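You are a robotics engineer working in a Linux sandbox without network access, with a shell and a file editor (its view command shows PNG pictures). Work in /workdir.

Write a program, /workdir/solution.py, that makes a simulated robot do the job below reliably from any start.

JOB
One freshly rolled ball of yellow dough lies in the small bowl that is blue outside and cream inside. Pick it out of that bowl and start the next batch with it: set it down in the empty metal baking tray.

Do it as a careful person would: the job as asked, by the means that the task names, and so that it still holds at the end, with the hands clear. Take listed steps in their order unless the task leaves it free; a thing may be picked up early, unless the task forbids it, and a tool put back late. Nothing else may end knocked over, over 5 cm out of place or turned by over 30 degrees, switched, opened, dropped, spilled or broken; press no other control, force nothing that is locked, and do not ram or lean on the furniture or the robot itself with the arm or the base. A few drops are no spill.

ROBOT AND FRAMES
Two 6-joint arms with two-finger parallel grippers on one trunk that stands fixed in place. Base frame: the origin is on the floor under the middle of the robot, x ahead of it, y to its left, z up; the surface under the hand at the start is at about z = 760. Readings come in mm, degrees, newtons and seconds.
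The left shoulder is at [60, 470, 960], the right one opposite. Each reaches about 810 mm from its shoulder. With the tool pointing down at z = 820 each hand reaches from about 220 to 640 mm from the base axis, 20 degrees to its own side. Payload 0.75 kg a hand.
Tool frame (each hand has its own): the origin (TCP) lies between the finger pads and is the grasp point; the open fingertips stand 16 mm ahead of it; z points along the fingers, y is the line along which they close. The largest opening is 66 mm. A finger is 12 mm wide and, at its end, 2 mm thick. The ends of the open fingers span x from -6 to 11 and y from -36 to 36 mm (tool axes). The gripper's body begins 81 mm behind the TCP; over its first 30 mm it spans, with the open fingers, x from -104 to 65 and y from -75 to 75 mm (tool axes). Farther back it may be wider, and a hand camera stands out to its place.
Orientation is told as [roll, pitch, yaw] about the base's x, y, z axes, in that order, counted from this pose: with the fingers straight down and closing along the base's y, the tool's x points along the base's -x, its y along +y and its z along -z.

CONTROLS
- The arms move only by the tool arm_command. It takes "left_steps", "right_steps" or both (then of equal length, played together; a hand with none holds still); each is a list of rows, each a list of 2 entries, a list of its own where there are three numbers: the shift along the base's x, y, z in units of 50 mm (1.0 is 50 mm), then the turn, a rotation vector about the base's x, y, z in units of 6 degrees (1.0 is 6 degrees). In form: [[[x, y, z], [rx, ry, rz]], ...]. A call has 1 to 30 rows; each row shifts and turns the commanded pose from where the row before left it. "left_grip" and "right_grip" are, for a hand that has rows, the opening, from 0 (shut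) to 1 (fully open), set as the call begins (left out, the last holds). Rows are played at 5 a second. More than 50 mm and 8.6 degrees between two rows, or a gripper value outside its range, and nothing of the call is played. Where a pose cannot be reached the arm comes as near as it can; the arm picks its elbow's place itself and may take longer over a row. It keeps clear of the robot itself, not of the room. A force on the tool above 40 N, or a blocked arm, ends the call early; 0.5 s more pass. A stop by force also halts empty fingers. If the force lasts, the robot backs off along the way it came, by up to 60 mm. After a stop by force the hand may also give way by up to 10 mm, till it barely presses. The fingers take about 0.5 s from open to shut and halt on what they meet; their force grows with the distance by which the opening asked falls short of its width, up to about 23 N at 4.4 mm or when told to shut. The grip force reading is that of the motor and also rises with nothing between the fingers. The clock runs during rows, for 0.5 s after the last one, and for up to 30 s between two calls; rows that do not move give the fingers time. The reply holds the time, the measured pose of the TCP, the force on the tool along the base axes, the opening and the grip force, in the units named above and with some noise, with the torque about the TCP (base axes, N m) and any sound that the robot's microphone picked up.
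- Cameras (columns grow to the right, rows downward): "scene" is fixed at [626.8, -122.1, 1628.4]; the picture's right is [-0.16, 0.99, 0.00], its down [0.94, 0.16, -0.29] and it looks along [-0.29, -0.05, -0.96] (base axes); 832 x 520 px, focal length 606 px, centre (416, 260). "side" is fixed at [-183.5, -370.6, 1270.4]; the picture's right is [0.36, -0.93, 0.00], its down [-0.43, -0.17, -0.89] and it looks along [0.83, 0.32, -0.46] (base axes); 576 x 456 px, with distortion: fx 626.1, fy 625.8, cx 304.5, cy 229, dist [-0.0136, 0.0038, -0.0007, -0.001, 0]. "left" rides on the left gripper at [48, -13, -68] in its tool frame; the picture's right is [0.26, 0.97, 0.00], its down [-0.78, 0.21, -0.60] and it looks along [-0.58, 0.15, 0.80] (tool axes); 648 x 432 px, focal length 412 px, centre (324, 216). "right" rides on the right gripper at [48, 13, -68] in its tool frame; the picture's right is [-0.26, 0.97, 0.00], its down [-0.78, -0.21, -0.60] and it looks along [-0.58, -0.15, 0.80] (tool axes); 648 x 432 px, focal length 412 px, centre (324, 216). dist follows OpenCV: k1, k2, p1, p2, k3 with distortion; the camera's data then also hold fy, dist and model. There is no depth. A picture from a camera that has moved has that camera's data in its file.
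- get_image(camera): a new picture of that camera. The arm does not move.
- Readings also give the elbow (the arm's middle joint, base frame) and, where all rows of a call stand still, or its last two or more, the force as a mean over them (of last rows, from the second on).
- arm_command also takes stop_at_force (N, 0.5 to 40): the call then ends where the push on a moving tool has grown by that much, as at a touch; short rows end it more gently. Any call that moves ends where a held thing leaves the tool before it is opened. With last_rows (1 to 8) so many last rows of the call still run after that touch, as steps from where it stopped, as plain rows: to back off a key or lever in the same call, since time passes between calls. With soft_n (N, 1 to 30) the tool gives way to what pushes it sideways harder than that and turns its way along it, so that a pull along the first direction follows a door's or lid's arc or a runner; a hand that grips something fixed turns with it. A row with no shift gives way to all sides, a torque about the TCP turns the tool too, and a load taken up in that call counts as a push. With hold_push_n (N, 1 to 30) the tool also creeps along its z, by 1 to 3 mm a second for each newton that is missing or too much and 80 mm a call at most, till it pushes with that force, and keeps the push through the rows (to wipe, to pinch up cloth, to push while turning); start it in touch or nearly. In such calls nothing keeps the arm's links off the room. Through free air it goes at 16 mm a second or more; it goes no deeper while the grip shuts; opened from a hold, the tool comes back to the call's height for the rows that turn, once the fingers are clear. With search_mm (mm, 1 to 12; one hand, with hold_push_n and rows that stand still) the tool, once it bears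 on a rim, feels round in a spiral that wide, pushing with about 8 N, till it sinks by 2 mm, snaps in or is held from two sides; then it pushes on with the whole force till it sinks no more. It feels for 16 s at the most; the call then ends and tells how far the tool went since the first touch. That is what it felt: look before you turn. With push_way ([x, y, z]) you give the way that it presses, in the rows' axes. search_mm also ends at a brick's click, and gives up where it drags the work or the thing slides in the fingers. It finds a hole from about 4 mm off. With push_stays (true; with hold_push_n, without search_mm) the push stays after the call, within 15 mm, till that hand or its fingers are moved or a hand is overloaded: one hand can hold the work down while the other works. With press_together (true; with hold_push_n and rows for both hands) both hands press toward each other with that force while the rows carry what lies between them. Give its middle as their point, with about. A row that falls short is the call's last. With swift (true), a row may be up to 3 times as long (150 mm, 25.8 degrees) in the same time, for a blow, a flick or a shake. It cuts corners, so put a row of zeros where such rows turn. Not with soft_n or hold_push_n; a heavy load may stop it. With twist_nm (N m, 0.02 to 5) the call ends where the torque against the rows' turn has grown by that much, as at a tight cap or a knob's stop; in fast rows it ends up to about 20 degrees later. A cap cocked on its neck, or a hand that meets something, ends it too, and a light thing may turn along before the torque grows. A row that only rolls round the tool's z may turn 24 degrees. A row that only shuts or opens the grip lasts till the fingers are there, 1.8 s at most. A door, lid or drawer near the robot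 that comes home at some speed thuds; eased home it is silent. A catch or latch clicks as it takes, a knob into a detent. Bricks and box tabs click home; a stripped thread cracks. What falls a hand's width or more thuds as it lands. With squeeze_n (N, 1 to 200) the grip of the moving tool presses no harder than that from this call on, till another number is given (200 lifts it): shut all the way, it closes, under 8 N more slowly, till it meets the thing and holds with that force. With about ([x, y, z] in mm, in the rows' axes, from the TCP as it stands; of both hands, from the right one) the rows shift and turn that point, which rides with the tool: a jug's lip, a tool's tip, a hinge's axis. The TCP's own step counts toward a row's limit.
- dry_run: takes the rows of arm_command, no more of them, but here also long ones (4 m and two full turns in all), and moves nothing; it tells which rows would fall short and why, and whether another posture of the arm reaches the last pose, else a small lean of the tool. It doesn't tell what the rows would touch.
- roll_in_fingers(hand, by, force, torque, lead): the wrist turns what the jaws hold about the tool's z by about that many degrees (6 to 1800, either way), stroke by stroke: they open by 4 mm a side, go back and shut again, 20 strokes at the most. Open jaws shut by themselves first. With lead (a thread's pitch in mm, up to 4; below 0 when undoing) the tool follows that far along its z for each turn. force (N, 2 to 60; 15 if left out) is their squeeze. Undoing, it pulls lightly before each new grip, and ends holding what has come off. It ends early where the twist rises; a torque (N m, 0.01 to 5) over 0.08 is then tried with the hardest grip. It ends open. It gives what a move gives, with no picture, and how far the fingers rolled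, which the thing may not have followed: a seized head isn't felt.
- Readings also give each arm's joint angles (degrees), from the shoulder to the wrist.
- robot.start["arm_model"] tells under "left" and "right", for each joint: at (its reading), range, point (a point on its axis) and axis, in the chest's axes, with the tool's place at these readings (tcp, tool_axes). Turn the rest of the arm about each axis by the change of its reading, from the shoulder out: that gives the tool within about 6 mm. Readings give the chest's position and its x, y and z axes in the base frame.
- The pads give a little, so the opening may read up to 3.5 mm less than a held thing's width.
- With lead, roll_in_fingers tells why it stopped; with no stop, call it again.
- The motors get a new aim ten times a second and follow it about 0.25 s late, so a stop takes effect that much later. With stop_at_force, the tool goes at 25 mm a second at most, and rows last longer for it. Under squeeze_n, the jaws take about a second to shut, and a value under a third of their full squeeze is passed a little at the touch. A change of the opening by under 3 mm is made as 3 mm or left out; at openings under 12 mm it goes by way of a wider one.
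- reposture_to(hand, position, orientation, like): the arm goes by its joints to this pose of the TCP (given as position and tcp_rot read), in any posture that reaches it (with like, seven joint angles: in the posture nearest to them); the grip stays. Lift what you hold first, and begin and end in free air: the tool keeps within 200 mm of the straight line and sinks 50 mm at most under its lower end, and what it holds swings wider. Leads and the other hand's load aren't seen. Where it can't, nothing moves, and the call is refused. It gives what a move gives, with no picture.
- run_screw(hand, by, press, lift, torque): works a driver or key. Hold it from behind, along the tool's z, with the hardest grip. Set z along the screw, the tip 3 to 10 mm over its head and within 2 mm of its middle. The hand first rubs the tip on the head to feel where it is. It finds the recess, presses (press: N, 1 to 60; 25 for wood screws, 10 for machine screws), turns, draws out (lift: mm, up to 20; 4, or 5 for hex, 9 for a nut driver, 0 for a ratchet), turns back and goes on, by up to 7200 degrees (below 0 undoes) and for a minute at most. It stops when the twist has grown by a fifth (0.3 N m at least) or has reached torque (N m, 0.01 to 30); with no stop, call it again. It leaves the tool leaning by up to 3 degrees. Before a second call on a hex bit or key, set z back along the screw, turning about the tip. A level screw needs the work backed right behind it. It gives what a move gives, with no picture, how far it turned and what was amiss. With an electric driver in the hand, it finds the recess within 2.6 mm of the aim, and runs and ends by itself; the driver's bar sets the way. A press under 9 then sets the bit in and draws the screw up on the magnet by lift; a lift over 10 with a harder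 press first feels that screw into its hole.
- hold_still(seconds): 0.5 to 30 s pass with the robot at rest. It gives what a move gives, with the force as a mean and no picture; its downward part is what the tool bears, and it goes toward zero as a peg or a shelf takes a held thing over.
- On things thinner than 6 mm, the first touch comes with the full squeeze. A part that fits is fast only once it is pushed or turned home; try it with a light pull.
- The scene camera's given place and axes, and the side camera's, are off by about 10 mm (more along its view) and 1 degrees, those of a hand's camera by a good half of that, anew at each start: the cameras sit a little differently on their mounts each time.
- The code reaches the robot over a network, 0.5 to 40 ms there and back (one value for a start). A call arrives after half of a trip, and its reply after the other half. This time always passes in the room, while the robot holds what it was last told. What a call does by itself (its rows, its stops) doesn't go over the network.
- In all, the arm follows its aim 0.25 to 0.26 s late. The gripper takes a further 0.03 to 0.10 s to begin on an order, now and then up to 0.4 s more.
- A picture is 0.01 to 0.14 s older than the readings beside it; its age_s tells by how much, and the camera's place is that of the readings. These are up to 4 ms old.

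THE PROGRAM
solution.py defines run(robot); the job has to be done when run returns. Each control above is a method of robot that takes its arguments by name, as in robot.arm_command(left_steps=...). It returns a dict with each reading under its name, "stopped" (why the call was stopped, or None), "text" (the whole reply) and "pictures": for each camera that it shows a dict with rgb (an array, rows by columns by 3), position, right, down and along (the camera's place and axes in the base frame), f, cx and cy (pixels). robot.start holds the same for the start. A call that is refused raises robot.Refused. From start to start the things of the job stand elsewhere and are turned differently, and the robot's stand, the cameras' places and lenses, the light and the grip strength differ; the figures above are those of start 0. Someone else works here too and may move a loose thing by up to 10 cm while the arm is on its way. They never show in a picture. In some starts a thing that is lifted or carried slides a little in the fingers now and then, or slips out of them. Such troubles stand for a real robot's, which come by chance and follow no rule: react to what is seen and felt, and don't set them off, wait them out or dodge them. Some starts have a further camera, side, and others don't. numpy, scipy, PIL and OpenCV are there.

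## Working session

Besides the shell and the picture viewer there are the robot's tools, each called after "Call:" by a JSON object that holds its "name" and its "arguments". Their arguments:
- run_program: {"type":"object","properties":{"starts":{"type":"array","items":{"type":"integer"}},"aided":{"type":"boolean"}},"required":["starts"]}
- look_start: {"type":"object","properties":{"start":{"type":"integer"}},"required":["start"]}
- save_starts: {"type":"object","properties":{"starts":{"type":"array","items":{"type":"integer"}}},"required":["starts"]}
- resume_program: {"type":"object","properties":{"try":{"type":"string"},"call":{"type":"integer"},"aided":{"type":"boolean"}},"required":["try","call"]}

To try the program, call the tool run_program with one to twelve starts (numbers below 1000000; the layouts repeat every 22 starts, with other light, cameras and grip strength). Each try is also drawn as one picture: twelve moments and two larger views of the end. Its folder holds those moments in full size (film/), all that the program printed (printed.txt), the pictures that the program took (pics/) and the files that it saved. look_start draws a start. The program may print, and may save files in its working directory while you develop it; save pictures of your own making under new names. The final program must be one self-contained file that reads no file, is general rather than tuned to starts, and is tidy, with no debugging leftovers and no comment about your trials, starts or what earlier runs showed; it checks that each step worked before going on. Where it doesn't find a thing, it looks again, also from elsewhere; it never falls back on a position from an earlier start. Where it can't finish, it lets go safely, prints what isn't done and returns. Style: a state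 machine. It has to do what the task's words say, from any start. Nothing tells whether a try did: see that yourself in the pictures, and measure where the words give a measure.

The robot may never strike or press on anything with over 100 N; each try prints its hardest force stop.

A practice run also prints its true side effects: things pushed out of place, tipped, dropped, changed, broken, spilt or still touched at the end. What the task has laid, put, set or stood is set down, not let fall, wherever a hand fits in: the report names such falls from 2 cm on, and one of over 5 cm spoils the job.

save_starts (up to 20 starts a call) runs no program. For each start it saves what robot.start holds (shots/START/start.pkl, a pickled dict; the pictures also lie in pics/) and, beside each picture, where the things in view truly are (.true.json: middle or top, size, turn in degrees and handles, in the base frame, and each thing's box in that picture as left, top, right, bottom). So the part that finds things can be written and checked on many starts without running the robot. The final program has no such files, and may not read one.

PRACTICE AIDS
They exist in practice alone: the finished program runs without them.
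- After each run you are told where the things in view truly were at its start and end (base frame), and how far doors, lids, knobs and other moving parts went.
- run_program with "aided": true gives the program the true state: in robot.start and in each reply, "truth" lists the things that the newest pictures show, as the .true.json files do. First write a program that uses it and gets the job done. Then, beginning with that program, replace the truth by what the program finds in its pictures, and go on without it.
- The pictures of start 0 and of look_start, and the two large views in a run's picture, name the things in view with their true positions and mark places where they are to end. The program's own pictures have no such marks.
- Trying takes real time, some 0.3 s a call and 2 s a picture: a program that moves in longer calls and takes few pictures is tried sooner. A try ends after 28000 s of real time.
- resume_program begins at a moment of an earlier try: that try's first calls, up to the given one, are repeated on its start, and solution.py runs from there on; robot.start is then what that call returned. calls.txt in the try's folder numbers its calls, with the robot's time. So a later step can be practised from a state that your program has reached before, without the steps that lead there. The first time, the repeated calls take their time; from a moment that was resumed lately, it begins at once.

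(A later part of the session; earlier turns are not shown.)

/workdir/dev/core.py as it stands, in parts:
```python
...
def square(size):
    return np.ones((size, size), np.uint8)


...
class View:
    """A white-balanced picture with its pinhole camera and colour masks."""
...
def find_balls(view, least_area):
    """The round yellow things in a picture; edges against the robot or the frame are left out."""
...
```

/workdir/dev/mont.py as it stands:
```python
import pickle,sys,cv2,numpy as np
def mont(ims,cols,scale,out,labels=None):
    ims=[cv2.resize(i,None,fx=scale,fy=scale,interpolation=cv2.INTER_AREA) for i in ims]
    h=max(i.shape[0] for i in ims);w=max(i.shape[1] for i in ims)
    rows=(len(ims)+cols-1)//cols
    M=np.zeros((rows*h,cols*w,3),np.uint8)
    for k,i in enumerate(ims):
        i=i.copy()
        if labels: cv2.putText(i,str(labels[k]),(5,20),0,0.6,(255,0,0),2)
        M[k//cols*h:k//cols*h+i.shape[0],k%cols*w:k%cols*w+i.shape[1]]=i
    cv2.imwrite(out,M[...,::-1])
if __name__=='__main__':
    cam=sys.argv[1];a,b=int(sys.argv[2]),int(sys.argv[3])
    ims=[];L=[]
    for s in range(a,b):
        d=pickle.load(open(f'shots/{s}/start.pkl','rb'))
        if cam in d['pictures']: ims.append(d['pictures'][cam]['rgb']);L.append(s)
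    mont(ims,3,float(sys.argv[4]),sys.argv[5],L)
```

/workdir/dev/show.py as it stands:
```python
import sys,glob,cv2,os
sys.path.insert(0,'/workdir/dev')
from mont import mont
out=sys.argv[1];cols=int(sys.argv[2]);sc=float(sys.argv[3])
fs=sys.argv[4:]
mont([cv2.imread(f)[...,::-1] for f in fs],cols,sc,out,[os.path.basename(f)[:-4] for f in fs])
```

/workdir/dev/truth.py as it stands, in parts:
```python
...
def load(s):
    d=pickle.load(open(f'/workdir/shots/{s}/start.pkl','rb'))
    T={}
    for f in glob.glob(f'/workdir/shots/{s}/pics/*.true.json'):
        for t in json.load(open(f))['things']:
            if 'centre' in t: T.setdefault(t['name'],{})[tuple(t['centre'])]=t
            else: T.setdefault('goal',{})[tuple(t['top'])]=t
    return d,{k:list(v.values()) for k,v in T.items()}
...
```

```bash
cd /workdir && grep -v "stops so far" runs/008_start1/printed.txt | cut -c1-190 | head -80; echo ======; grep -v "stops so far" runs/008_start6/printed.txt | cut -c1-190 | head -42
```

```text
[survey] t=0.0 #0
    #1 1.6 r [ 274.5 -425.1 1000.8] rot [ 0.  -0.1  0.2] F [11.3  3.9  2. ] gap 65.9
    #2 4.8 l [ 271.9  422.8 1008.5] rot [-1.   0.1 -0.1] F [11.3 -4.2  3.5] gap 65.9
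   bowl [ 394. -356.  827.] ball [ 392.1 -360.7  773. ] tray (array([531.7, -43.1]), 0.88) T [ 400. -340.  778.] top+13 ext [28. 25.]
[plan] t=4.8 #3
[approach] t=4.8 #3
    #4 8.8 r [ 350.7 -362.   913.6] rot [0. 0. 0.] F [-11.5  -5.   -0.6] gap 65.9
      see#5 [-51.2  24.9 138.5] w 25.3 rayz 0.8986 base [ 401.9 -337.1  775.1] T [ 400. -340.  778.] top+13 ext [28. 25.]
[descend] t=8.8 #5
    #6 11.1 r [ 403.2 -338.2  853.4] rot [-0.1  0.3  0.1] F [-11.9  -5.3   2.5] gap 40.0
      see#7 [ 3.2  1.3 76.8] w 25.0 rayz 0.9507 base [ 399.6 -337.   776.6] T [ 400. -340.  778.] top+13 ext [28. 25.]
    #8 12.5 r [ 408.8 -333.2  814.6] rot [ 0.3 -0.8 -0.4] F [3.6 0.5 6.8] gap 40.0
      see#9 [10.2 -5.4 37.6] w 25.2 rayz 0.9309 base [ 399.1 -338.3  776.8] T [ 400. -340.  778.] top+13 ext [28. 25.]
    #10 14.2 r [ 402.5 -336.8  788.7] rot [ 0.4 -0.9 -0.5] F [2.8 1.1 6.2] gap 40.0
      see#11 [ 3.3 -3.  12. ] w 25.3 rayz 0.8677 base [ 399.4 -339.7  776.7] T [ 400. -340.  778.] top+13 ext [28. 25.]
    #12 15.0 r [ 401.2 -340.1  787.2] rot [ 0.3 -0.6 -0.5] F [3.3 1.8 5.3] gap 40.0
      see#13 [ 1.7  0.3 10.2] w 25.3 rayz 0.8595 base [ 399.6 -339.7  777. ] T [ 400. -340.  778.] top+13 ext [28. 25.]
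   width 25.15159465874325
[grasp] t=15.0 #13
    #14 16.2 r [ 401.  -340.2  786.3] rot [ 0.4 -0.9 -0.5] F [4.7 2.7 4.6] gap 29.1
    #15 17.5 r [ 400.9 -341.1  785.8] rot [ 0.1 -0.9 -0.5] F [3.3 1.  3.8] gap 22.1
    #16 18.4 r [ 392.3 -343.6  804.9] rot [-0.7  1.1 -0.5] F [-2.  -1.8 -9.8] gap 22.1
      see#17 [-0.4 -0.7 12.7] w 23.3 rayz 0.8561 base [ 392.5 -344.5  792.2] T [ 391. -344.  797.] top+14 ext [28. 21.]
[carry] t=18.4 #17
    #18 20.1 r [ 394.8 -343.2  882.7] rot [-0.8  1.1 -0.6] F [ -0.5  -1.  -10.1] gap 22.1
    #20 25.4 r [466.1 -85.9 889.1] rot [ 3.6 -4.6  0.1] F [-18.3 -18.4  -2.7] gap 22.1
    #21 27.3 r [467.4 -80.9 824.7] rot [ 3.1 -3.9  0.1] F [2.9 2.5 5.3] gap 22.1
      see#22 None T [468. -81. 815.] top+14 ext [27. 21.]
   spot [463.8 -83.9 829. ] tray [531.7 -43.1] 0.89 [530.0, -24.0, 774.0]
[lost] t=27.3 #22
    #23 28.7 r [466.7 -81.  822.8] rot [ 3.1 -3.8  0.1] F [-0.5 -0.7  4.5] gap 38.1
[survey] t=28.7 #23
    #24 29.9 r [462.3 -84.7 857.4] rot [ 1.1 -1.7  0.2] F [-1.1 -1.2 -9.3] gap 38.1
    #25 30.8 r [463.2 -84.4 885.2] rot [ 1.1 -1.7  0.2] F [-1.2 -0.1 -9.7] gap 38.1
    #26 33.9 r [ 278.6 -418.  1026.8] rot [ 2.1 -1.4 -0.4] F [11.8  3.6  3.3] gap 65.9
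   bowl [ 392. -360.  827.] ball [466.8 -99.6 773. ] tray (array([531.7, -43.1]), 0.89) T [468. -81. 773.] top+13 ext [28. 22.]
[plan] t=33.9 #27
[approach] t=33.9 #27
    #28 39.9 r [ 423.7 -103.2  912. ] rot [ 2.6 -3.2  0.2] F [-14.4 -14.9  -2.5] gap 65.9
      see#29 [-37.   18.8 147.6] w 24.2 rayz 0.9278 base [468.7 -77.6 767.7] T [468. -81. 773.] top+13 ext [28. 22.]
[descend] t=39.9 #29
    #30 42.0 r [470.4 -75.6 846.3] rot [ 1.9 -2.5 -0.3] F [-20.1 -19.5  -0.7] gap 40.0
      see#31 [ 6.9 -5.  74.3] w 24.2 rayz 0.9532 base [466.8 -78.2 771.6] T [468. -81. 773.] top+13 ext [28. 22.]
    #32 43.4 r [472.4 -77.3 809.8] rot [ 2.3 -2.4  0.1] F [3.9 3.4 5.1] gap 40.0
      see#33 [ 6.9 -3.6 37.7] w 24.3 rayz 0.9237 base [467.1 -79.4 771.7] T [468. -81. 773.] top+13 ext [28. 22.]
    #34 45.0 r [470.5 -80.8 785.4] rot [ 2.4 -2.5  0.2] F [3.7 4.9 6.1] gap 40.0
      see#35 [ 3.4  0.1 13.3] w 24.3 rayz 0.8739 base [467.7 -80.2 772. ] T [468. -81. 773.] top+13 ext [28. 22.]
    #36 45.8 r [469.7 -81.5 780.9] rot [ 2.2 -2.2  0.2] F [-16.7 -15.4   8.2] gap 40.3
      see#37 [2.3 0.9 9.1] w 24.4 rayz 0.8596 base [467.8 -80.2 771.8] T [468. -81. 773.] top+13 ext [28. 22.]
   width 24.290823483388305
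[grasp] t=45.8 #37
    #38 47.3 r [470.7 -82.2 780.8] rot [ 2.1 -2.1  0.1] F [-19.1 -17.9   7.4] gap 28.5
    #39 48.4 r [471.3 -82.4 780.8] rot [ 2.2 -2.   0. ] F [-11.2 -10.5   8.2] gap 19.5
    #40 49.9 r [465.1 -86.5 787.3] rot [0.3 0.1 0. ] F [-1.6 -2.3 -7.2] gap 21.4
    #41 50.8 r [465.8 -86.  808.1] rot [0.1 0.3 0. ] F [-0.4 -0.1 -7.8] gap 21.4
      !! MOVED spare baking tray [530.0, -24.0, 774.0] -> [531.0, -21.0, 774.0] -13.0
      see#42 None T [467. -87. 773.] top+14 ext [27. 12.]
[lost] t=50.8 #42
    #43 52.2 r [467.3 -85.2 811.9] rot [ 0.5 -0.1  0. ] F [14.  13.5 -5.8] gap 38.4
[survey] t=52.2 #43
    #44 53.4 r [468.8 -83.1 881. ] rot [0.4 0.  0. ] F [-1.1 -2.  -7.4] gap 38.4
    #45 56.5 r [ 275.8 -420.3 1030.5] rot [ 2.2 -1.6  0.1] F [11.7  3.4  3.5] gap 65.9
   bowl [ 392. -360.  827.] ball [ 465.5 -105.9  773. ] tray (array([532.2, -41.2]), 0.92) T [467. -87. 773.] top+14 ext [27. 12.]
[plan] t=56.5 #46
[approach] t=56.5 #46
    #47 62.6 r [ 424.8 -109.3  909.4] rot [ 1.1 -1.4 -0.1] F [-16.2 -15.7  -3.3] gap 65.9
      see#48 [-42.3  22.8 150.2] w 21.7 rayz 0.9211 base [470.8 -83.7 760.7] T [467. -87. 773.] top+14 ext [27. 12.]
[descend] t=62.6 #48
    #49 64.6 r [470.7 -84.4 842.6] rot [ 1.2 -1.9 -0.1] F [-18.3 -17.1   0.1] gap 40.0
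      see#50 [ 5.8 -2.2 76.2] w 21.6 rayz 0.9537 base [467.5 -85.  766.2] T [467. -87. 773.] top+14 ext [27. 12.]
    #51 66.0 r [473.5 -82.1 807.2] rot [ 2.6 -2.8  0.3] F [3.1 3.6 5.5] gap 40.0
      see#52 [ 8.  -5.6 38.5] w 21.7 rayz 0.9260 base [467.4 -86.  768.1] T [467. -87. 773.] top+14 ext [27. 12.]
    #53 67.6 r [469.3 -86.1 781.8] rot [ 2.6 -2.8  0.3] F [4.5 3.1 5.1] gap 40.0
      see#54 [ 1.6 -1.3 12.8] w 21.7 rayz 0.8643 base [468.4 -86.8 768.9] T [467. -87. 773.] top+14 ext [27. 12.]
    #55 68.5 r [469.2 -86.  781. ] rot [ 2.6 -2.8  0.3] F [ 6.1  7.7 10.2] gap 40.3
      see#56 [ 1.4 -1.3 12.3] w 21.7 rayz 0.8623 base [468.4 -86.7 768.6] T [467. -87. 773.] top+14 ext [27. 12.]
   width 21.656078803041996
[grasp] t=68.5 #56
    #57 69.9 r [470.1 -86.8 780.7] rot [ 2.6 -2.9  0.3] F [4.1 3.9 9.1] gap 26.2
    #58 71.2 r [470.7 -87.5 780.7] rot [ 2.6 -2.9  0.3] F [ 6.9  6.3 10.4] gap 18.6
======
[survey] t=0.0 #0
    #1 3.2 r [ 272.9 -422.6 1008.8] rot [0.9 0.  0.2] F [11.1  2.8  3.3] gap 66.0
    #2 4.8 l [ 268.4  423.2 1001.1] rot [0.  0.6 0. ] F [11.2 -4.1  4.4] gap 66.0
   bowl [396. -30. 827.] ball [396.6 -29.7 773. ] tray (array([551.1, 297.5]), 0.8) T [400. -40. 778.] top+13 ext [28. 25.]
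[plan] t=4.8 #3
[approach] t=4.8 #3
    #4 11.0 l [361.  -28.4 908.4] rot [-14.6 -10.7   1.6] F [-6.4 12.4  1.5] gap 66.0
      see#5 [-20.2  29.4 136.7] w 25.4 rayz 0.9289 base [406.9 -33.1 774.9] T [400. -40. 778.] top+13 ext [28. 25.]
[descend] t=11.0 #5
    #6 13.1 l [407.2 -31.4 855.1] rot [-12.6  -8.8   1. ] F [-14.8  21.6   0.3] gap 40.0
      see#7 [15.7 18.4 77.1] w 25.0 rayz 0.9540 base [403.8 -30.3 774.4] T [400. -40. 778.] top+13 ext [28. 25.]
    #8 14.5 l [407.3 -29.6 814.3] rot [-13.   -8.6   1. ] F [ 1.5 -4.3  5.4] gap 40.0
      see#9 [11.4  5.8 39.1] w 25.2 rayz 0.9284 base [401.9 -32.8 773.7] T [400. -40. 778.] top+13 ext [28. 25.]
    #10 16.1 l [405.5 -29.  787.8] rot [-13.3  -8.8   1.1] F [ 3.5 -3.7  5.5] gap 39.8
      see#11 [ 6.7 -2.2 14.7] w 25.6 rayz 0.8781 base [401.1 -34.6 773.1] T [400. -40. 778.] top+14 ext [28. 25.]
    #12 16.9 l [405.5 -29.1 787.7] rot [-13.2  -8.9   1.2] F [0.5 4.4 7.8] gap 39.8
      see#13 [ 6.7 -2.  14.7] w 25.6 rayz 0.8776 base [401.2 -34.5 773. ] T [400. -40. 778.] top+14 ext [28. 25.]
    #14 17.7 l [405.3 -29.2 787.7] rot [-13.1  -9.2   1.3] F [3.8 4.5 9.5] gap 40.0
      see#15 [ 6.6 -1.9 14.6] w 25.6 rayz 0.8770 base [401.1 -34.5 773. ] T [400. -40. 778.] top+13 ext [28. 24.]
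    #16 18.5 l [398.4 -33.8 787.6] rot [-13.1  -9.    1.1] F [-9.5 20.4  7.5] gap 40.0
      !! MOVED small bowl [400.0, -40.0, 794.0] -> [393.0, -44.0, 794.0] -90.0
      see#17 [ 6.4 -1.4 14.7] w 25.6 rayz 0.8761 base [394.4 -38.6 772.7] T [393. -44. 778.] top+13 ext [28. 25.]
    #18 19.2 l [397.1 -34.9 787.3] rot [-13.   -9.1   1.2] F [-0.5  8.8  8.1] gap 40.0
      see#19 [ 6.1 -1.  14.9] w 25.6 rayz 0.8749 base [393.4 -39.3 772.3] T [392. -44. 778.] top+13 ext [28. 25.]
    #20 20.0 l [394.8 -36.4 787.4] rot [-13.   -9.2   1.2] F [-1.7 10.9 10.5] gap 40.0
      !! MOVED small bowl [392.0, -44.0, 794.0] -> [389.0, -46.0, 794.0] -90.0
      see#21 [ 5.7 -0.8 14.8] w 25.6 rayz 0.8727 base [391.5 -40.6 772.5] T [389. -46. 778.] top+13 ext [28. 24.]
    #22 20.8 l [392.7 -38.3 787.4] rot [-13.1  -9.2   1.2] F [ 5.9  1.4 10.4] gap 40.0
      see#23 [ 5.6 -0.7 14.8] w 25.6 rayz 0.8723 base [389.5 -42.4 772.4] T [388. -47. 778.] top+13 ext [27. 24.]
    #24 21.6 l [392.4 -38.6 787.3] rot [-13.2  -9.4   1.3] F [ 13.4 -10.8  13.3] gap 40.0
      see#25 [ 5.5 -0.6 14.6] w 25.6 rayz 0.8711 base [389.4 -42.6 772.5] T [387. -48. 778.] top+13 ext [28. 24.]
   width 25.245630660911477
[grasp] t=21.6 #25
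    #26 23.0 l [388.1 -41.  785.6] rot [-13.3  -9.5   1.2] F [11.2 -9.2 10.7] gap 29.0
    #27 24.1 l [386.5 -41.4 784.7] rot [-13.4  -9.4   1.2] F [ 12.1 -11.6  10.4] gap 22.0
    #28 25.0 l [374.8 -36.5 785.5] rot [-10.7  -7.3   0.7] F [-2.1  5.4 -5.9] gap 22.0
    #29 25.9 l [373.4 -37.1 810. ] rot [-10.1  -6.9   0.6] F [-0.7  0.4 -8.3] gap 22.0
      !! MOVED small bowl [387.0, -48.0, 794.0] -> [376.0, -51.0, 794.0] -85.0
      see#30 [ 3.9  0.6 14.4] w 24.2 rayz 0.8622 base [371.3 -39.  795.3] T [368. -45. 801.] top+14 ext [28. 24.]
[carry] t=25.9 #30
    #31 27.5 l [375.5 -41.  885.6] rot [-10.1  -6.8   0.8] F [ 0.5 -1.1 -8.7] gap 22.0
    #33 33.4 l [548.4 292.9 907.1] rot [-3.3 -1.1  0. ] F [-21.2   6.5  -2.5] gap 22.0
```

```bash
cd /workdir && grep -v "stops so far" runs/008_start5/printed.txt | cut -c1-260 | head -76; ls runs/008_start1/pics | head -40; ls runs/008_start9/pics | grep png | head -60
```

```text
[survey] t=0.0 #0
    #1 2.5 r [ 273.2 -422.2 1006.4] rot [0.7 0.1 0.1] F [11.   2.5  3.8] gap 66.1
    #2 5.0 l [ 270.8  421.  1004.1] rot [-0.6  0.2  0. ] F [11.  -3.4  2.8] gap 66.1
   bowl [ 404. -124.  827.] ball [ 404.4 -126.2  773. ] tray (array([542.6, 154.1]), 0.78) T [ 400. -140.  778.] top+13 ext [28. 25.]
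[plan] t=5.0 #3
[approach] t=5.0 #3
    #4 10.5 r [ 365.4 -130.6  908.6] rot [-0.2 -0.3 -0.3] F [-12.3 -14.1  -2.9] gap 66.1
      see#5 [-28.3  -5.7 132. ] w 25.1 rayz 0.9305 base [ 394.3 -136.9  776.8] T [ 400. -140.  778.] top+13 ext [28. 25.]
[descend] t=10.5 #5
    #6 12.5 r [ 393.6 -137.4  855.7] rot [-0.8  0.4  0.2] F [-11.5 -11.6   1.6] gap 39.9
      see#7 [-3.4  1.1 77.1] w 25.0 rayz 0.9391 base [ 396.5 -137.4  778.5] T [ 400. -140.  778.] top+13 ext [28. 25.]
    #8 13.9 r [ 402.5 -132.7  815.4] rot [ 0.8 -0.8  0.1] F [3.8 3.5 6.1] gap 39.9
      see#9 [ 6.  -5.8 36.6] w 25.1 rayz 0.9170 base [ 397.  -138.   778.7] T [ 400. -140.  778.] top+13 ext [28. 25.]
    #10 15.5 r [ 400.9 -139.   788.8] rot [ 0.8 -0.8 -0.1] F [4.4 4.4 4.9] gap 39.9
      see#11 [ 2.9 -0.4  9.8] w 25.4 rayz 0.8569 base [ 398.1 -139.2  778.9] T [ 400. -140.  778.] top+13 ext [28. 25.]
   width 25.143805329863582
[grasp] t=15.5 #11
    #12 16.9 r [ 401.  -139.4  787.6] rot [ 1.  -0.6 -0.1] F [3.  3.7 4.8] gap 28.9
    #13 22.9 r [ 400.6 -140.1  786.1] rot [ 0.8 -0.4  0. ] F [-1.  -1.   4.1] gap 22.0
    #14 23.8 r [ 394.6 -145.9  800.1] rot [-0.8  1.2  0. ] F [-2.4 -3.6 -8.5] gap 22.0
    #15 24.8 r [ 395.9 -144.5  818.8] rot [-0.8  1.2  0. ] F [-2.5 -2.7 -8.6] gap 22.0
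      see#16 [ 1.9  0.  10.3] w 23.7 rayz 0.8542 base [ 393.7 -144.6  808.5] T [ 395. -146.  809.] top+14 ext [28. 21.]
[carry] t=24.8 #16
    #17 26.2 r [ 397.6 -142.7  884.8] rot [-0.8  1.3 -0.1] F [-2.6 -2.6 -9.7] gap 22.0
    #19 30.1 r [322.   18.6 891.8] rot [ 2.4 -2.1  0.1] F [-11.9 -22.6  -4.4] gap 22.0
    #20 32.1 r [318.5  20.  826.1] rot [ 1.7 -1.5  0.1] F [3.5 4.5 5.3] gap 22.0
      see#21 [ 1.  -0.2 12.1] w 23.1 rayz 0.8546 base [317.8  20.2 814. ] T [318.  19. 816.] top+14 ext [27. 20.]
   spot [318.  18. 829.] tray [543.1 154.6] 0.78 [535.0, 143.0, 774.0]
[check_spot] t=32.1 #21
   spot [318.  18. 829.] tray [543.1 154.6] 0.77 [535.0, 143.0, 774.0]
[set_down] t=32.1 #22
    #23 35.1 r [318.1  19.5 792.3] rot [ 1.7 -1.4  0.1] F [2.8 4.1 4.1] gap 22.0
    #24 36.2 r [318.   19.8 789. ] rot [ 1.7 -1.5  0.1] F [1.9 3.9 4.8] gap 22.0
    #25 37.3 r [318.   19.7 785.7] rot [ 1.7 -1.4  0.1] F [1.7 3.1 4.7] gap 22.0
    #26 38.5 r [317.8  19.6 782.2] rot [ 1.6 -1.4  0.2] F [1.8 3.6 4.9] gap 22.0
    #27 39.6 r [317.9  20.  780.1] rot [ 1.7 -1.5  0.2] F [3.1 6.2 4.7] gap 22.0
    #28 40.8 r [317.8  19.6 778.1] rot [ 1.7 -1.5  0.2] F [1.9 2.5 6.9] gap 22.0
    #29 41.9 r [317.8  19.9 778.1] rot [ 1.8 -1.5  0.2] F [ 1.   1.7 10.2] gap 21.7
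    #30 42.7 r [318.9  16.1 778.5] rot [ 1.  -1.4  1.1] F [ 0.7 -0.4 11.4] gap 36.9 STOP stopped in row 1 (right hand): the force on the tool passed its limit at 40 N (the readings are from after the stop); the commanded pose is now the measured one
       text: stopped in row 1 (right hand): the force on the tool passed its limit at 40 N (the readings are from after the stop); the commanded pose is now the measured one
[survey] t=42.7 #30
    #31 44.3 r [318.8  16.  867. ] rot [-0.4 -0.6  0.6] F [-2.7 -4.2 -7.7] gap 33.4
    #32 45.0 r [319.1  17.1 885.1] rot [-0.4 -0.6  0.6] F [-0.8 -3.7 -7.9] gap 33.4
    #33 48.3 r [ 275.7 -416.7 1028.6] rot [ 2.7 -1.  -0.1] F [10.9  4.3  3.8] gap 65.7
   bowl [ 404. -124.  827.] ball [328.   23.2 773. ] tray (array([543.1, 154.6]), 0.76) T [322.   8. 771.] top+11 ext [28. 25.]
[plan] t=48.3 #34
[approach] t=48.3 #34
    #35 54.0 l [291.2  28.3 908.7] rot [ 0.4 -0.1 -0.1] F [-8.1 16.6 -1.8] gap 66.1
      see#36 [-34.3 -11.7 139.8] w 24.8 rayz 0.9301 base [325.7  17.5 768.9] T [322.   8. 771.] top+11 ext [28. 25.]
[descend] t=54.0 #36
    #37 56.1 l [324.5  16.7 848.6] rot [0.5 0.  0.1] F [-9.6 15.2  1.8] gap 39.9
      see#38 [ 0.3 -2.3 79.4] w 24.5 rayz 0.9473 base [324.2  15.1 769.2] T [322.   8. 771.] top+11 ext [28. 25.]
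    #39 57.5 l [331.4  13.1 804.9] rot [-0.5 -0.2  0.2] F [ 2.1 -3.1  4.2] gap 39.9
      see#40 [ 8.   0.8 36.6] w 24.4 rayz 0.9221 base [323.5  13.5 768.3] T [322.   8. 771.] top+11 ext [28. 25.]
    #41 59.2 l [329.3  14.7 779.9] rot [-0.5 -0.1  0.2] F [ 2.7 -0.3  5.7] gap 39.9
      see#42 [ 6.2 -1.9 12.3] w 24.4 rayz 0.8743 base [323.1  12.7 767.6] T [322.   8. 771.] top+11 ext [28. 25.]
    #43 60.0 l [325.6  12.2 778.7] rot [-0.5 -0.2  0.1] F [ 3.3 -2.5  5.5] gap 39.9
      see#44 [ 2.5  0.2 11.4] w 24.5 rayz 0.8514 base [323.2  12.3 767.3] T [322.   8. 771.] top+11 ext [28. 25.]
   width 24.43070837910569
[grasp] t=60.0 #44
    #45 61.2 l [325.3  12.3 778.4] rot [-0.5 -0.1  0.1] F [0.1 1.2 4.2] gap 28.1
    #46 62.5 l [324.7  13.3 775.6] rot [-0.5 -0.2  0.1] F [ 3.  -3.9  3.7] gap 21.3
    #47 63.5 l [319.9  19.8 787.1] rot [1.8 1.2 0.1] F [-0.3  0.4 -7.6] gap 21.3
    #48 64.4 l [320.2  18.7 809.5] rot [1.8 1.2 0.1] F [-0.1 -0.6 -8.1] gap 21.3
      see#49 [3.4 0.3 7.3] w 24.7 rayz 0.8429 base [316.7  19.2 802.3] T [316.  15. 803.] top+12 ext [25. 20.]
[carry] t=64.4 #49
    #50 65.5 l [320.8  17.  835.9] rot [1.8 1.2 0. ] F [ 0.6 -0.2 -7.7] gap 21.3
    #52 70.1 l [525.1 161.3 858.4] rot [-2.9 -2.1  0. ] F [-17.9  11.3   1. ] gap 21.3
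    #53 71.4 l [528.5 166.5 822.2] rot [-0.8 -1.  -0.2] F [-18.1  11.7   2.3] gap 21.3
      see#54 [2.6 0.7 9.1] w 23.8 rayz 0.8442 base [526.1 167.1 813. ] T [527. 165. 814.] top+12 ext [27. 19.]
   spot [527.2 166.6 829. ] tray [542.6 154.1] 0.83 [535.0, 143.0, 774.0]
[check_spot] t=71.4 #54
   spot [527.2 166.6 829. ] tray [544.9 156.7] 0.73 [535.0, 143.0, 774.0]
[set_down] t=71.4 #55
    #56 74.2 l [531.3 165.4 798. ] rot [-1.1 -1.6 -0.2] F [ 4.  -2.   5.2] gap 21.3
    #57 75.4 l [531.4 165.3 794.9] rot [-1.1 -1.5 -0.2] F [ 3.3 -1.9  5. ] gap 21.3
000_left.json
000_left.png
000_right.json
000_right.png
000_scene.json
000_scene.png
000_side.json
000_side.png
003_scene.json
003_scene.png
005_right.json
005_right.png
008_right.json
008_right.png
010_right.json
010_right.png
012_right.json
012_right.png
014_right.json
014_right.png
019_right.json
019_right.png
021_scene.json
021_scene.png
025_right.json
025_right.png
031_scene.json
031_scene.png
034_right.json
034_right.png
036_right.json
036_right.png
038_right.json
038_right.png
041_right.json
041_right.png
043_right.json
043_right.png
049_right.json
049_right.png
000_left.png
000_right.png
000_scene.png
000_side.png
003_scene.png
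006_right.png
008_right.png
010_right.png
013_right.png
015_right.png
021_right.png
023_scene.png
027_right.png
028_scene.png
043_scene.png
046_left.png
048_left.png
050_left.png
053_left.png
059_left.png
064_scene.png
067_left.png
069_left.png
071_left.png
073_left.png
076_left.png
078_left.png
082_left.png
089_scene.png
092_left.png
094_scene.png
097_left.png
099_scene.png
101_left.png
104_scene.png
106_left.png
109_scene.png
111_left.png
114_scene.png
116_left.png
119_scene.png
121_left.png
```

```bash
cd /workdir && head -40 runs/008_start5/calls.txt | cut -c1-250; python3 dev/show.py /tmp/m.png 3 0.65 runs/008_start1/pics/019_right.png runs/008_start1/pics/025_right.png runs/008_start1/pics/043_right.png runs/008_start9/pics/027_right.png runs/008_start9/pics/053_left.png runs/008_start9/pics/059_left.png runs/008_start9/pics/073_left.png runs/008_start9/pics/092_left.png runs/008_start6/pics/013_left.png; ls runs/008_start6/pics | grep png | head -20
```

```text
1 2.5 s arm_command
2 5.0 s arm_command
3 5.0 s get_image
4 10.5 s arm_command
5 10.5 s get_image
6 12.5 s arm_command
7 12.5 s get_image
8 13.9 s arm_command
9 13.9 s get_image
10 15.5 s arm_command
11 15.6 s get_image
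12 16.9 s arm_command
13 22.9 s arm_command
14 23.8 s arm_command
15 24.8 s arm_command
16 24.8 s get_image
17 26.2 s arm_command
18 26.2 s get_image
19 30.1 s arm_command
20 32.1 s arm_command
21 32.1 s get_image
22 32.2 s get_image
23 35.1 s arm_command
24 36.2 s arm_command
25 37.3 s arm_command
26 38.5 s arm_command
27 39.6 s arm_command
28 40.8 s arm_command
29 41.9 s arm_command
30 42.7 s arm_command
31 44.3 s arm_command
32 45.0 s arm_command
33 48.3 s arm_command
34 48.4 s get_image
35 54.0 s arm_command
36 54.1 s get_image
37 56.1 s arm_command
38 56.2 s get_image
39 57.5 s arm_command
40 57.6 s get_image
000_left.png
000_right.png
000_scene.png
000_side.png
003_scene.png
006_left.png
008_left.png
010_left.png
013_left.png
015_left.png
017_left.png
019_left.png
021_left.png
023_left.png
025_left.png
028_left.png
033_left.png
036_scene.png
040_left.png
041_scene.png
```

View /tmp/m.png

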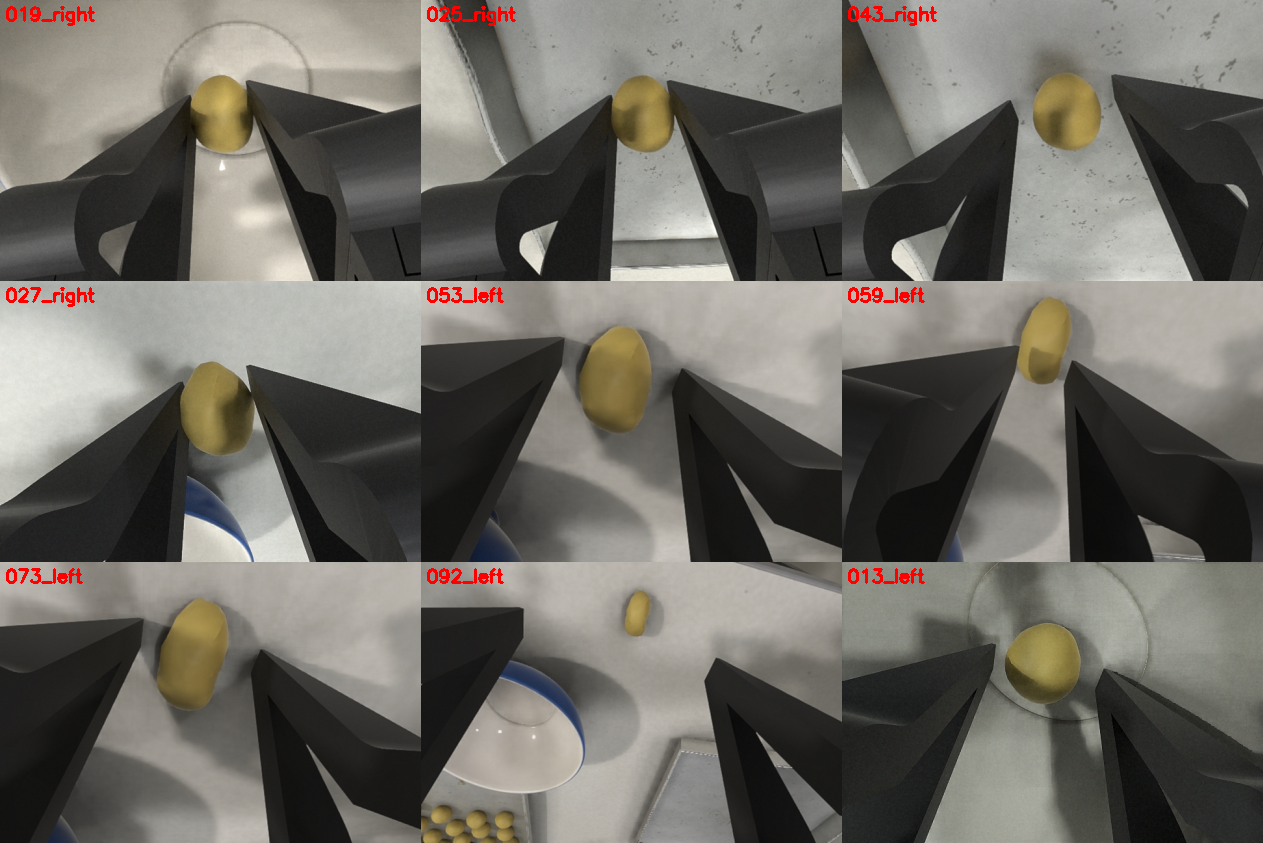

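```bash
cd /workdir && cat > /tmp/a.py <<'EOF'
import sys; sys.path.insert(0,'dev')
import json, cv2, numpy as np
from core import *
from PIL import Image
def pic(p):
    d=json.load(open(p.replace('.png','.json'))); d['rgb']=np.array(Image.open(p).convert('RGB')); return d
d=pic('runs/008_start1/pics/025_right.png'); print({k:v for k,v in d.items() if k!='rgb'})
if 'f' not in d: print(d.keys())
v=View(d)
yellow = cv2.morphologyEx(v.yellow.astype(np.uint8), cv2.MORPH_OPEN, square(3))
black = ((v.value < 0.33) & ~v.yellow).astype(np.uint8)
hidden = cv2.dilate(cv2.erode(black, square(5)), square(11))
im=d['rgb'].copy(); im[yellow>0]=(im[yellow>0]*0.5+[127,0,0]).astype(np.uint8); im[hidden>0]=(im[hidden>0]*0.5+[0,0,127]).astype(np.uint8)
Image.fromarray(im[80:280,240:440]).resize((600,600),0).save('/tmp/h.png')
print(find_balls(v,500))
EOF
python3 /tmp/a.py; ls runs/008_start6/film; python3 - <<'EOF'
from PIL import Image
import glob
ims=[Image.open('/tmp/h.png')]
a=Image.open('/workdir/start0/pics/000_side.png').convert('RGB'); ims.append(a.resize((758,600)))
W=sum(i.width for i in ims); o=Image.new('RGB',(W,600)); x=0
for i in ims: o.paste(i,(x,0)); x+=i.width
o.save('/tmp/m.png')
EOF
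```

```text
{'position': [414.6, -73.4, 889.1], 'right': [0.2497, 0.9658, 0.0704], 'down': [0.7338, -0.2362, 0.637], 'along': [0.6318, -0.1074, -0.7677], 'f': 412.2, 'cx': 324.0, 'cy': 216.0, 'age_s': 0.027}
[]
00_0s.png
01_5s.png
02_11s.png
03_22s.png
04_28s.png
05_28s.png
06_33s.png
07_36s.png
08_41s.png
09_53s.png
10_53s.png
11_53s.png
```

View /tmp/m.png

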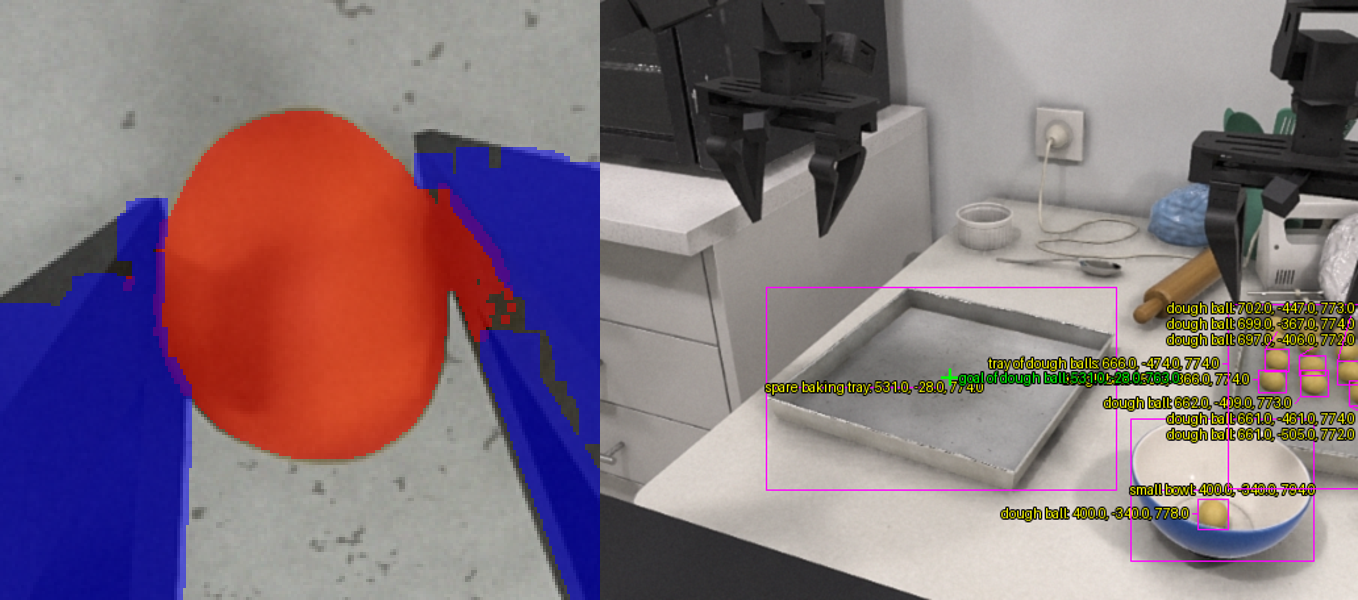

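```bash
cd /workdir && cat > /tmp/a.py <<'EOF'
import sys; sys.path.insert(0,'dev')
import json, cv2, glob, numpy as np
from core import *
from PIL import Image
def pic(p):
    d=json.load(open(p.replace('.png','.json'))); d['rgb']=np.array(Image.open(p).convert('RGB')); return d
for run in sorted(glob.glob('runs/00[78]_*')):
  lo=[];lk=[];ls=[];ks=[]
  for p in sorted(glob.glob(run+'/pics/*_left.png')+glob.glob(run+'/pics/*_right.png')):
    v=View(pic(p))
    y=v.yellow.astype(np.uint8)
    d=cv2.distanceTransform(y,cv2.DIST_L2,5)
    if d.max()<30: continue
    r=0.6*d.max()
    dd=cv2.distanceTransform((d<=r).astype(np.uint8),cv2.DIST_L2,5)
    core=dd<r-3; leak=(dd>r+4)&(dd<r+40)&(y>0)
    sat=cv2.cvtColor(v.rgb,cv2.COLOR_RGB2HSV)[...,1]
    lo.append(np.percentile(v.value[core],1)); ls.append(np.percentile(sat[core],1))
    if leak.sum()>20: lk.append(np.percentile(v.value[leak],95)); ks.append(np.percentile(sat[leak],95))
  print(run,'ball low value',np.round(sorted(lo)[:4],2),'sat',np.round(sorted(ls)[:3],2),'leak high',np.round(sorted(lk)[-4:],2),np.round(sorted(ks)[-3:],2))
EOF
python3 /tmp/a.py
```

```text
runs/007_start3 ball low value [0.29 0.29 0.29 0.29] sat [0.41 0.41 0.41] leak high [0.34 0.34 0.34 0.34] [0.55 0.55 0.55]
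runs/008_start1 ball low value [0.26 0.27 0.35 0.35] sat [0.41 0.41 0.41] leak high [0.3  0.32 0.32 0.33] [0.48 0.49 0.51]
runs/008_start2 ball low value [0.27 0.29 0.31 0.39] sat [0.41 0.41 0.41] leak high [0.25 0.26 0.29] [0.42 0.48 0.51]
runs/008_start5 ball low value [0.28 0.3  0.34 0.34] sat [0.41 0.42 0.42] leak high [0.24 0.24 0.28] [0.42 0.42 0.54]
runs/008_start6 ball low value [0.32 0.33 0.34 0.34] sat [0.39 0.39 0.39] leak high [0.36 0.38 0.47] [0.37 0.4  0.49]
runs/008_start7 ball low value [0.27 0.28 0.46 0.49] sat [0.41 0.41 0.42] leak high [0.29 0.29] [0.42 0.42]
runs/008_start9 ball low value [0.26 0.26 0.28 0.41] sat [0.4  0.41 0.41] leak high [0.25 0.35 0.85] [0.36 0.4  0.49]
```

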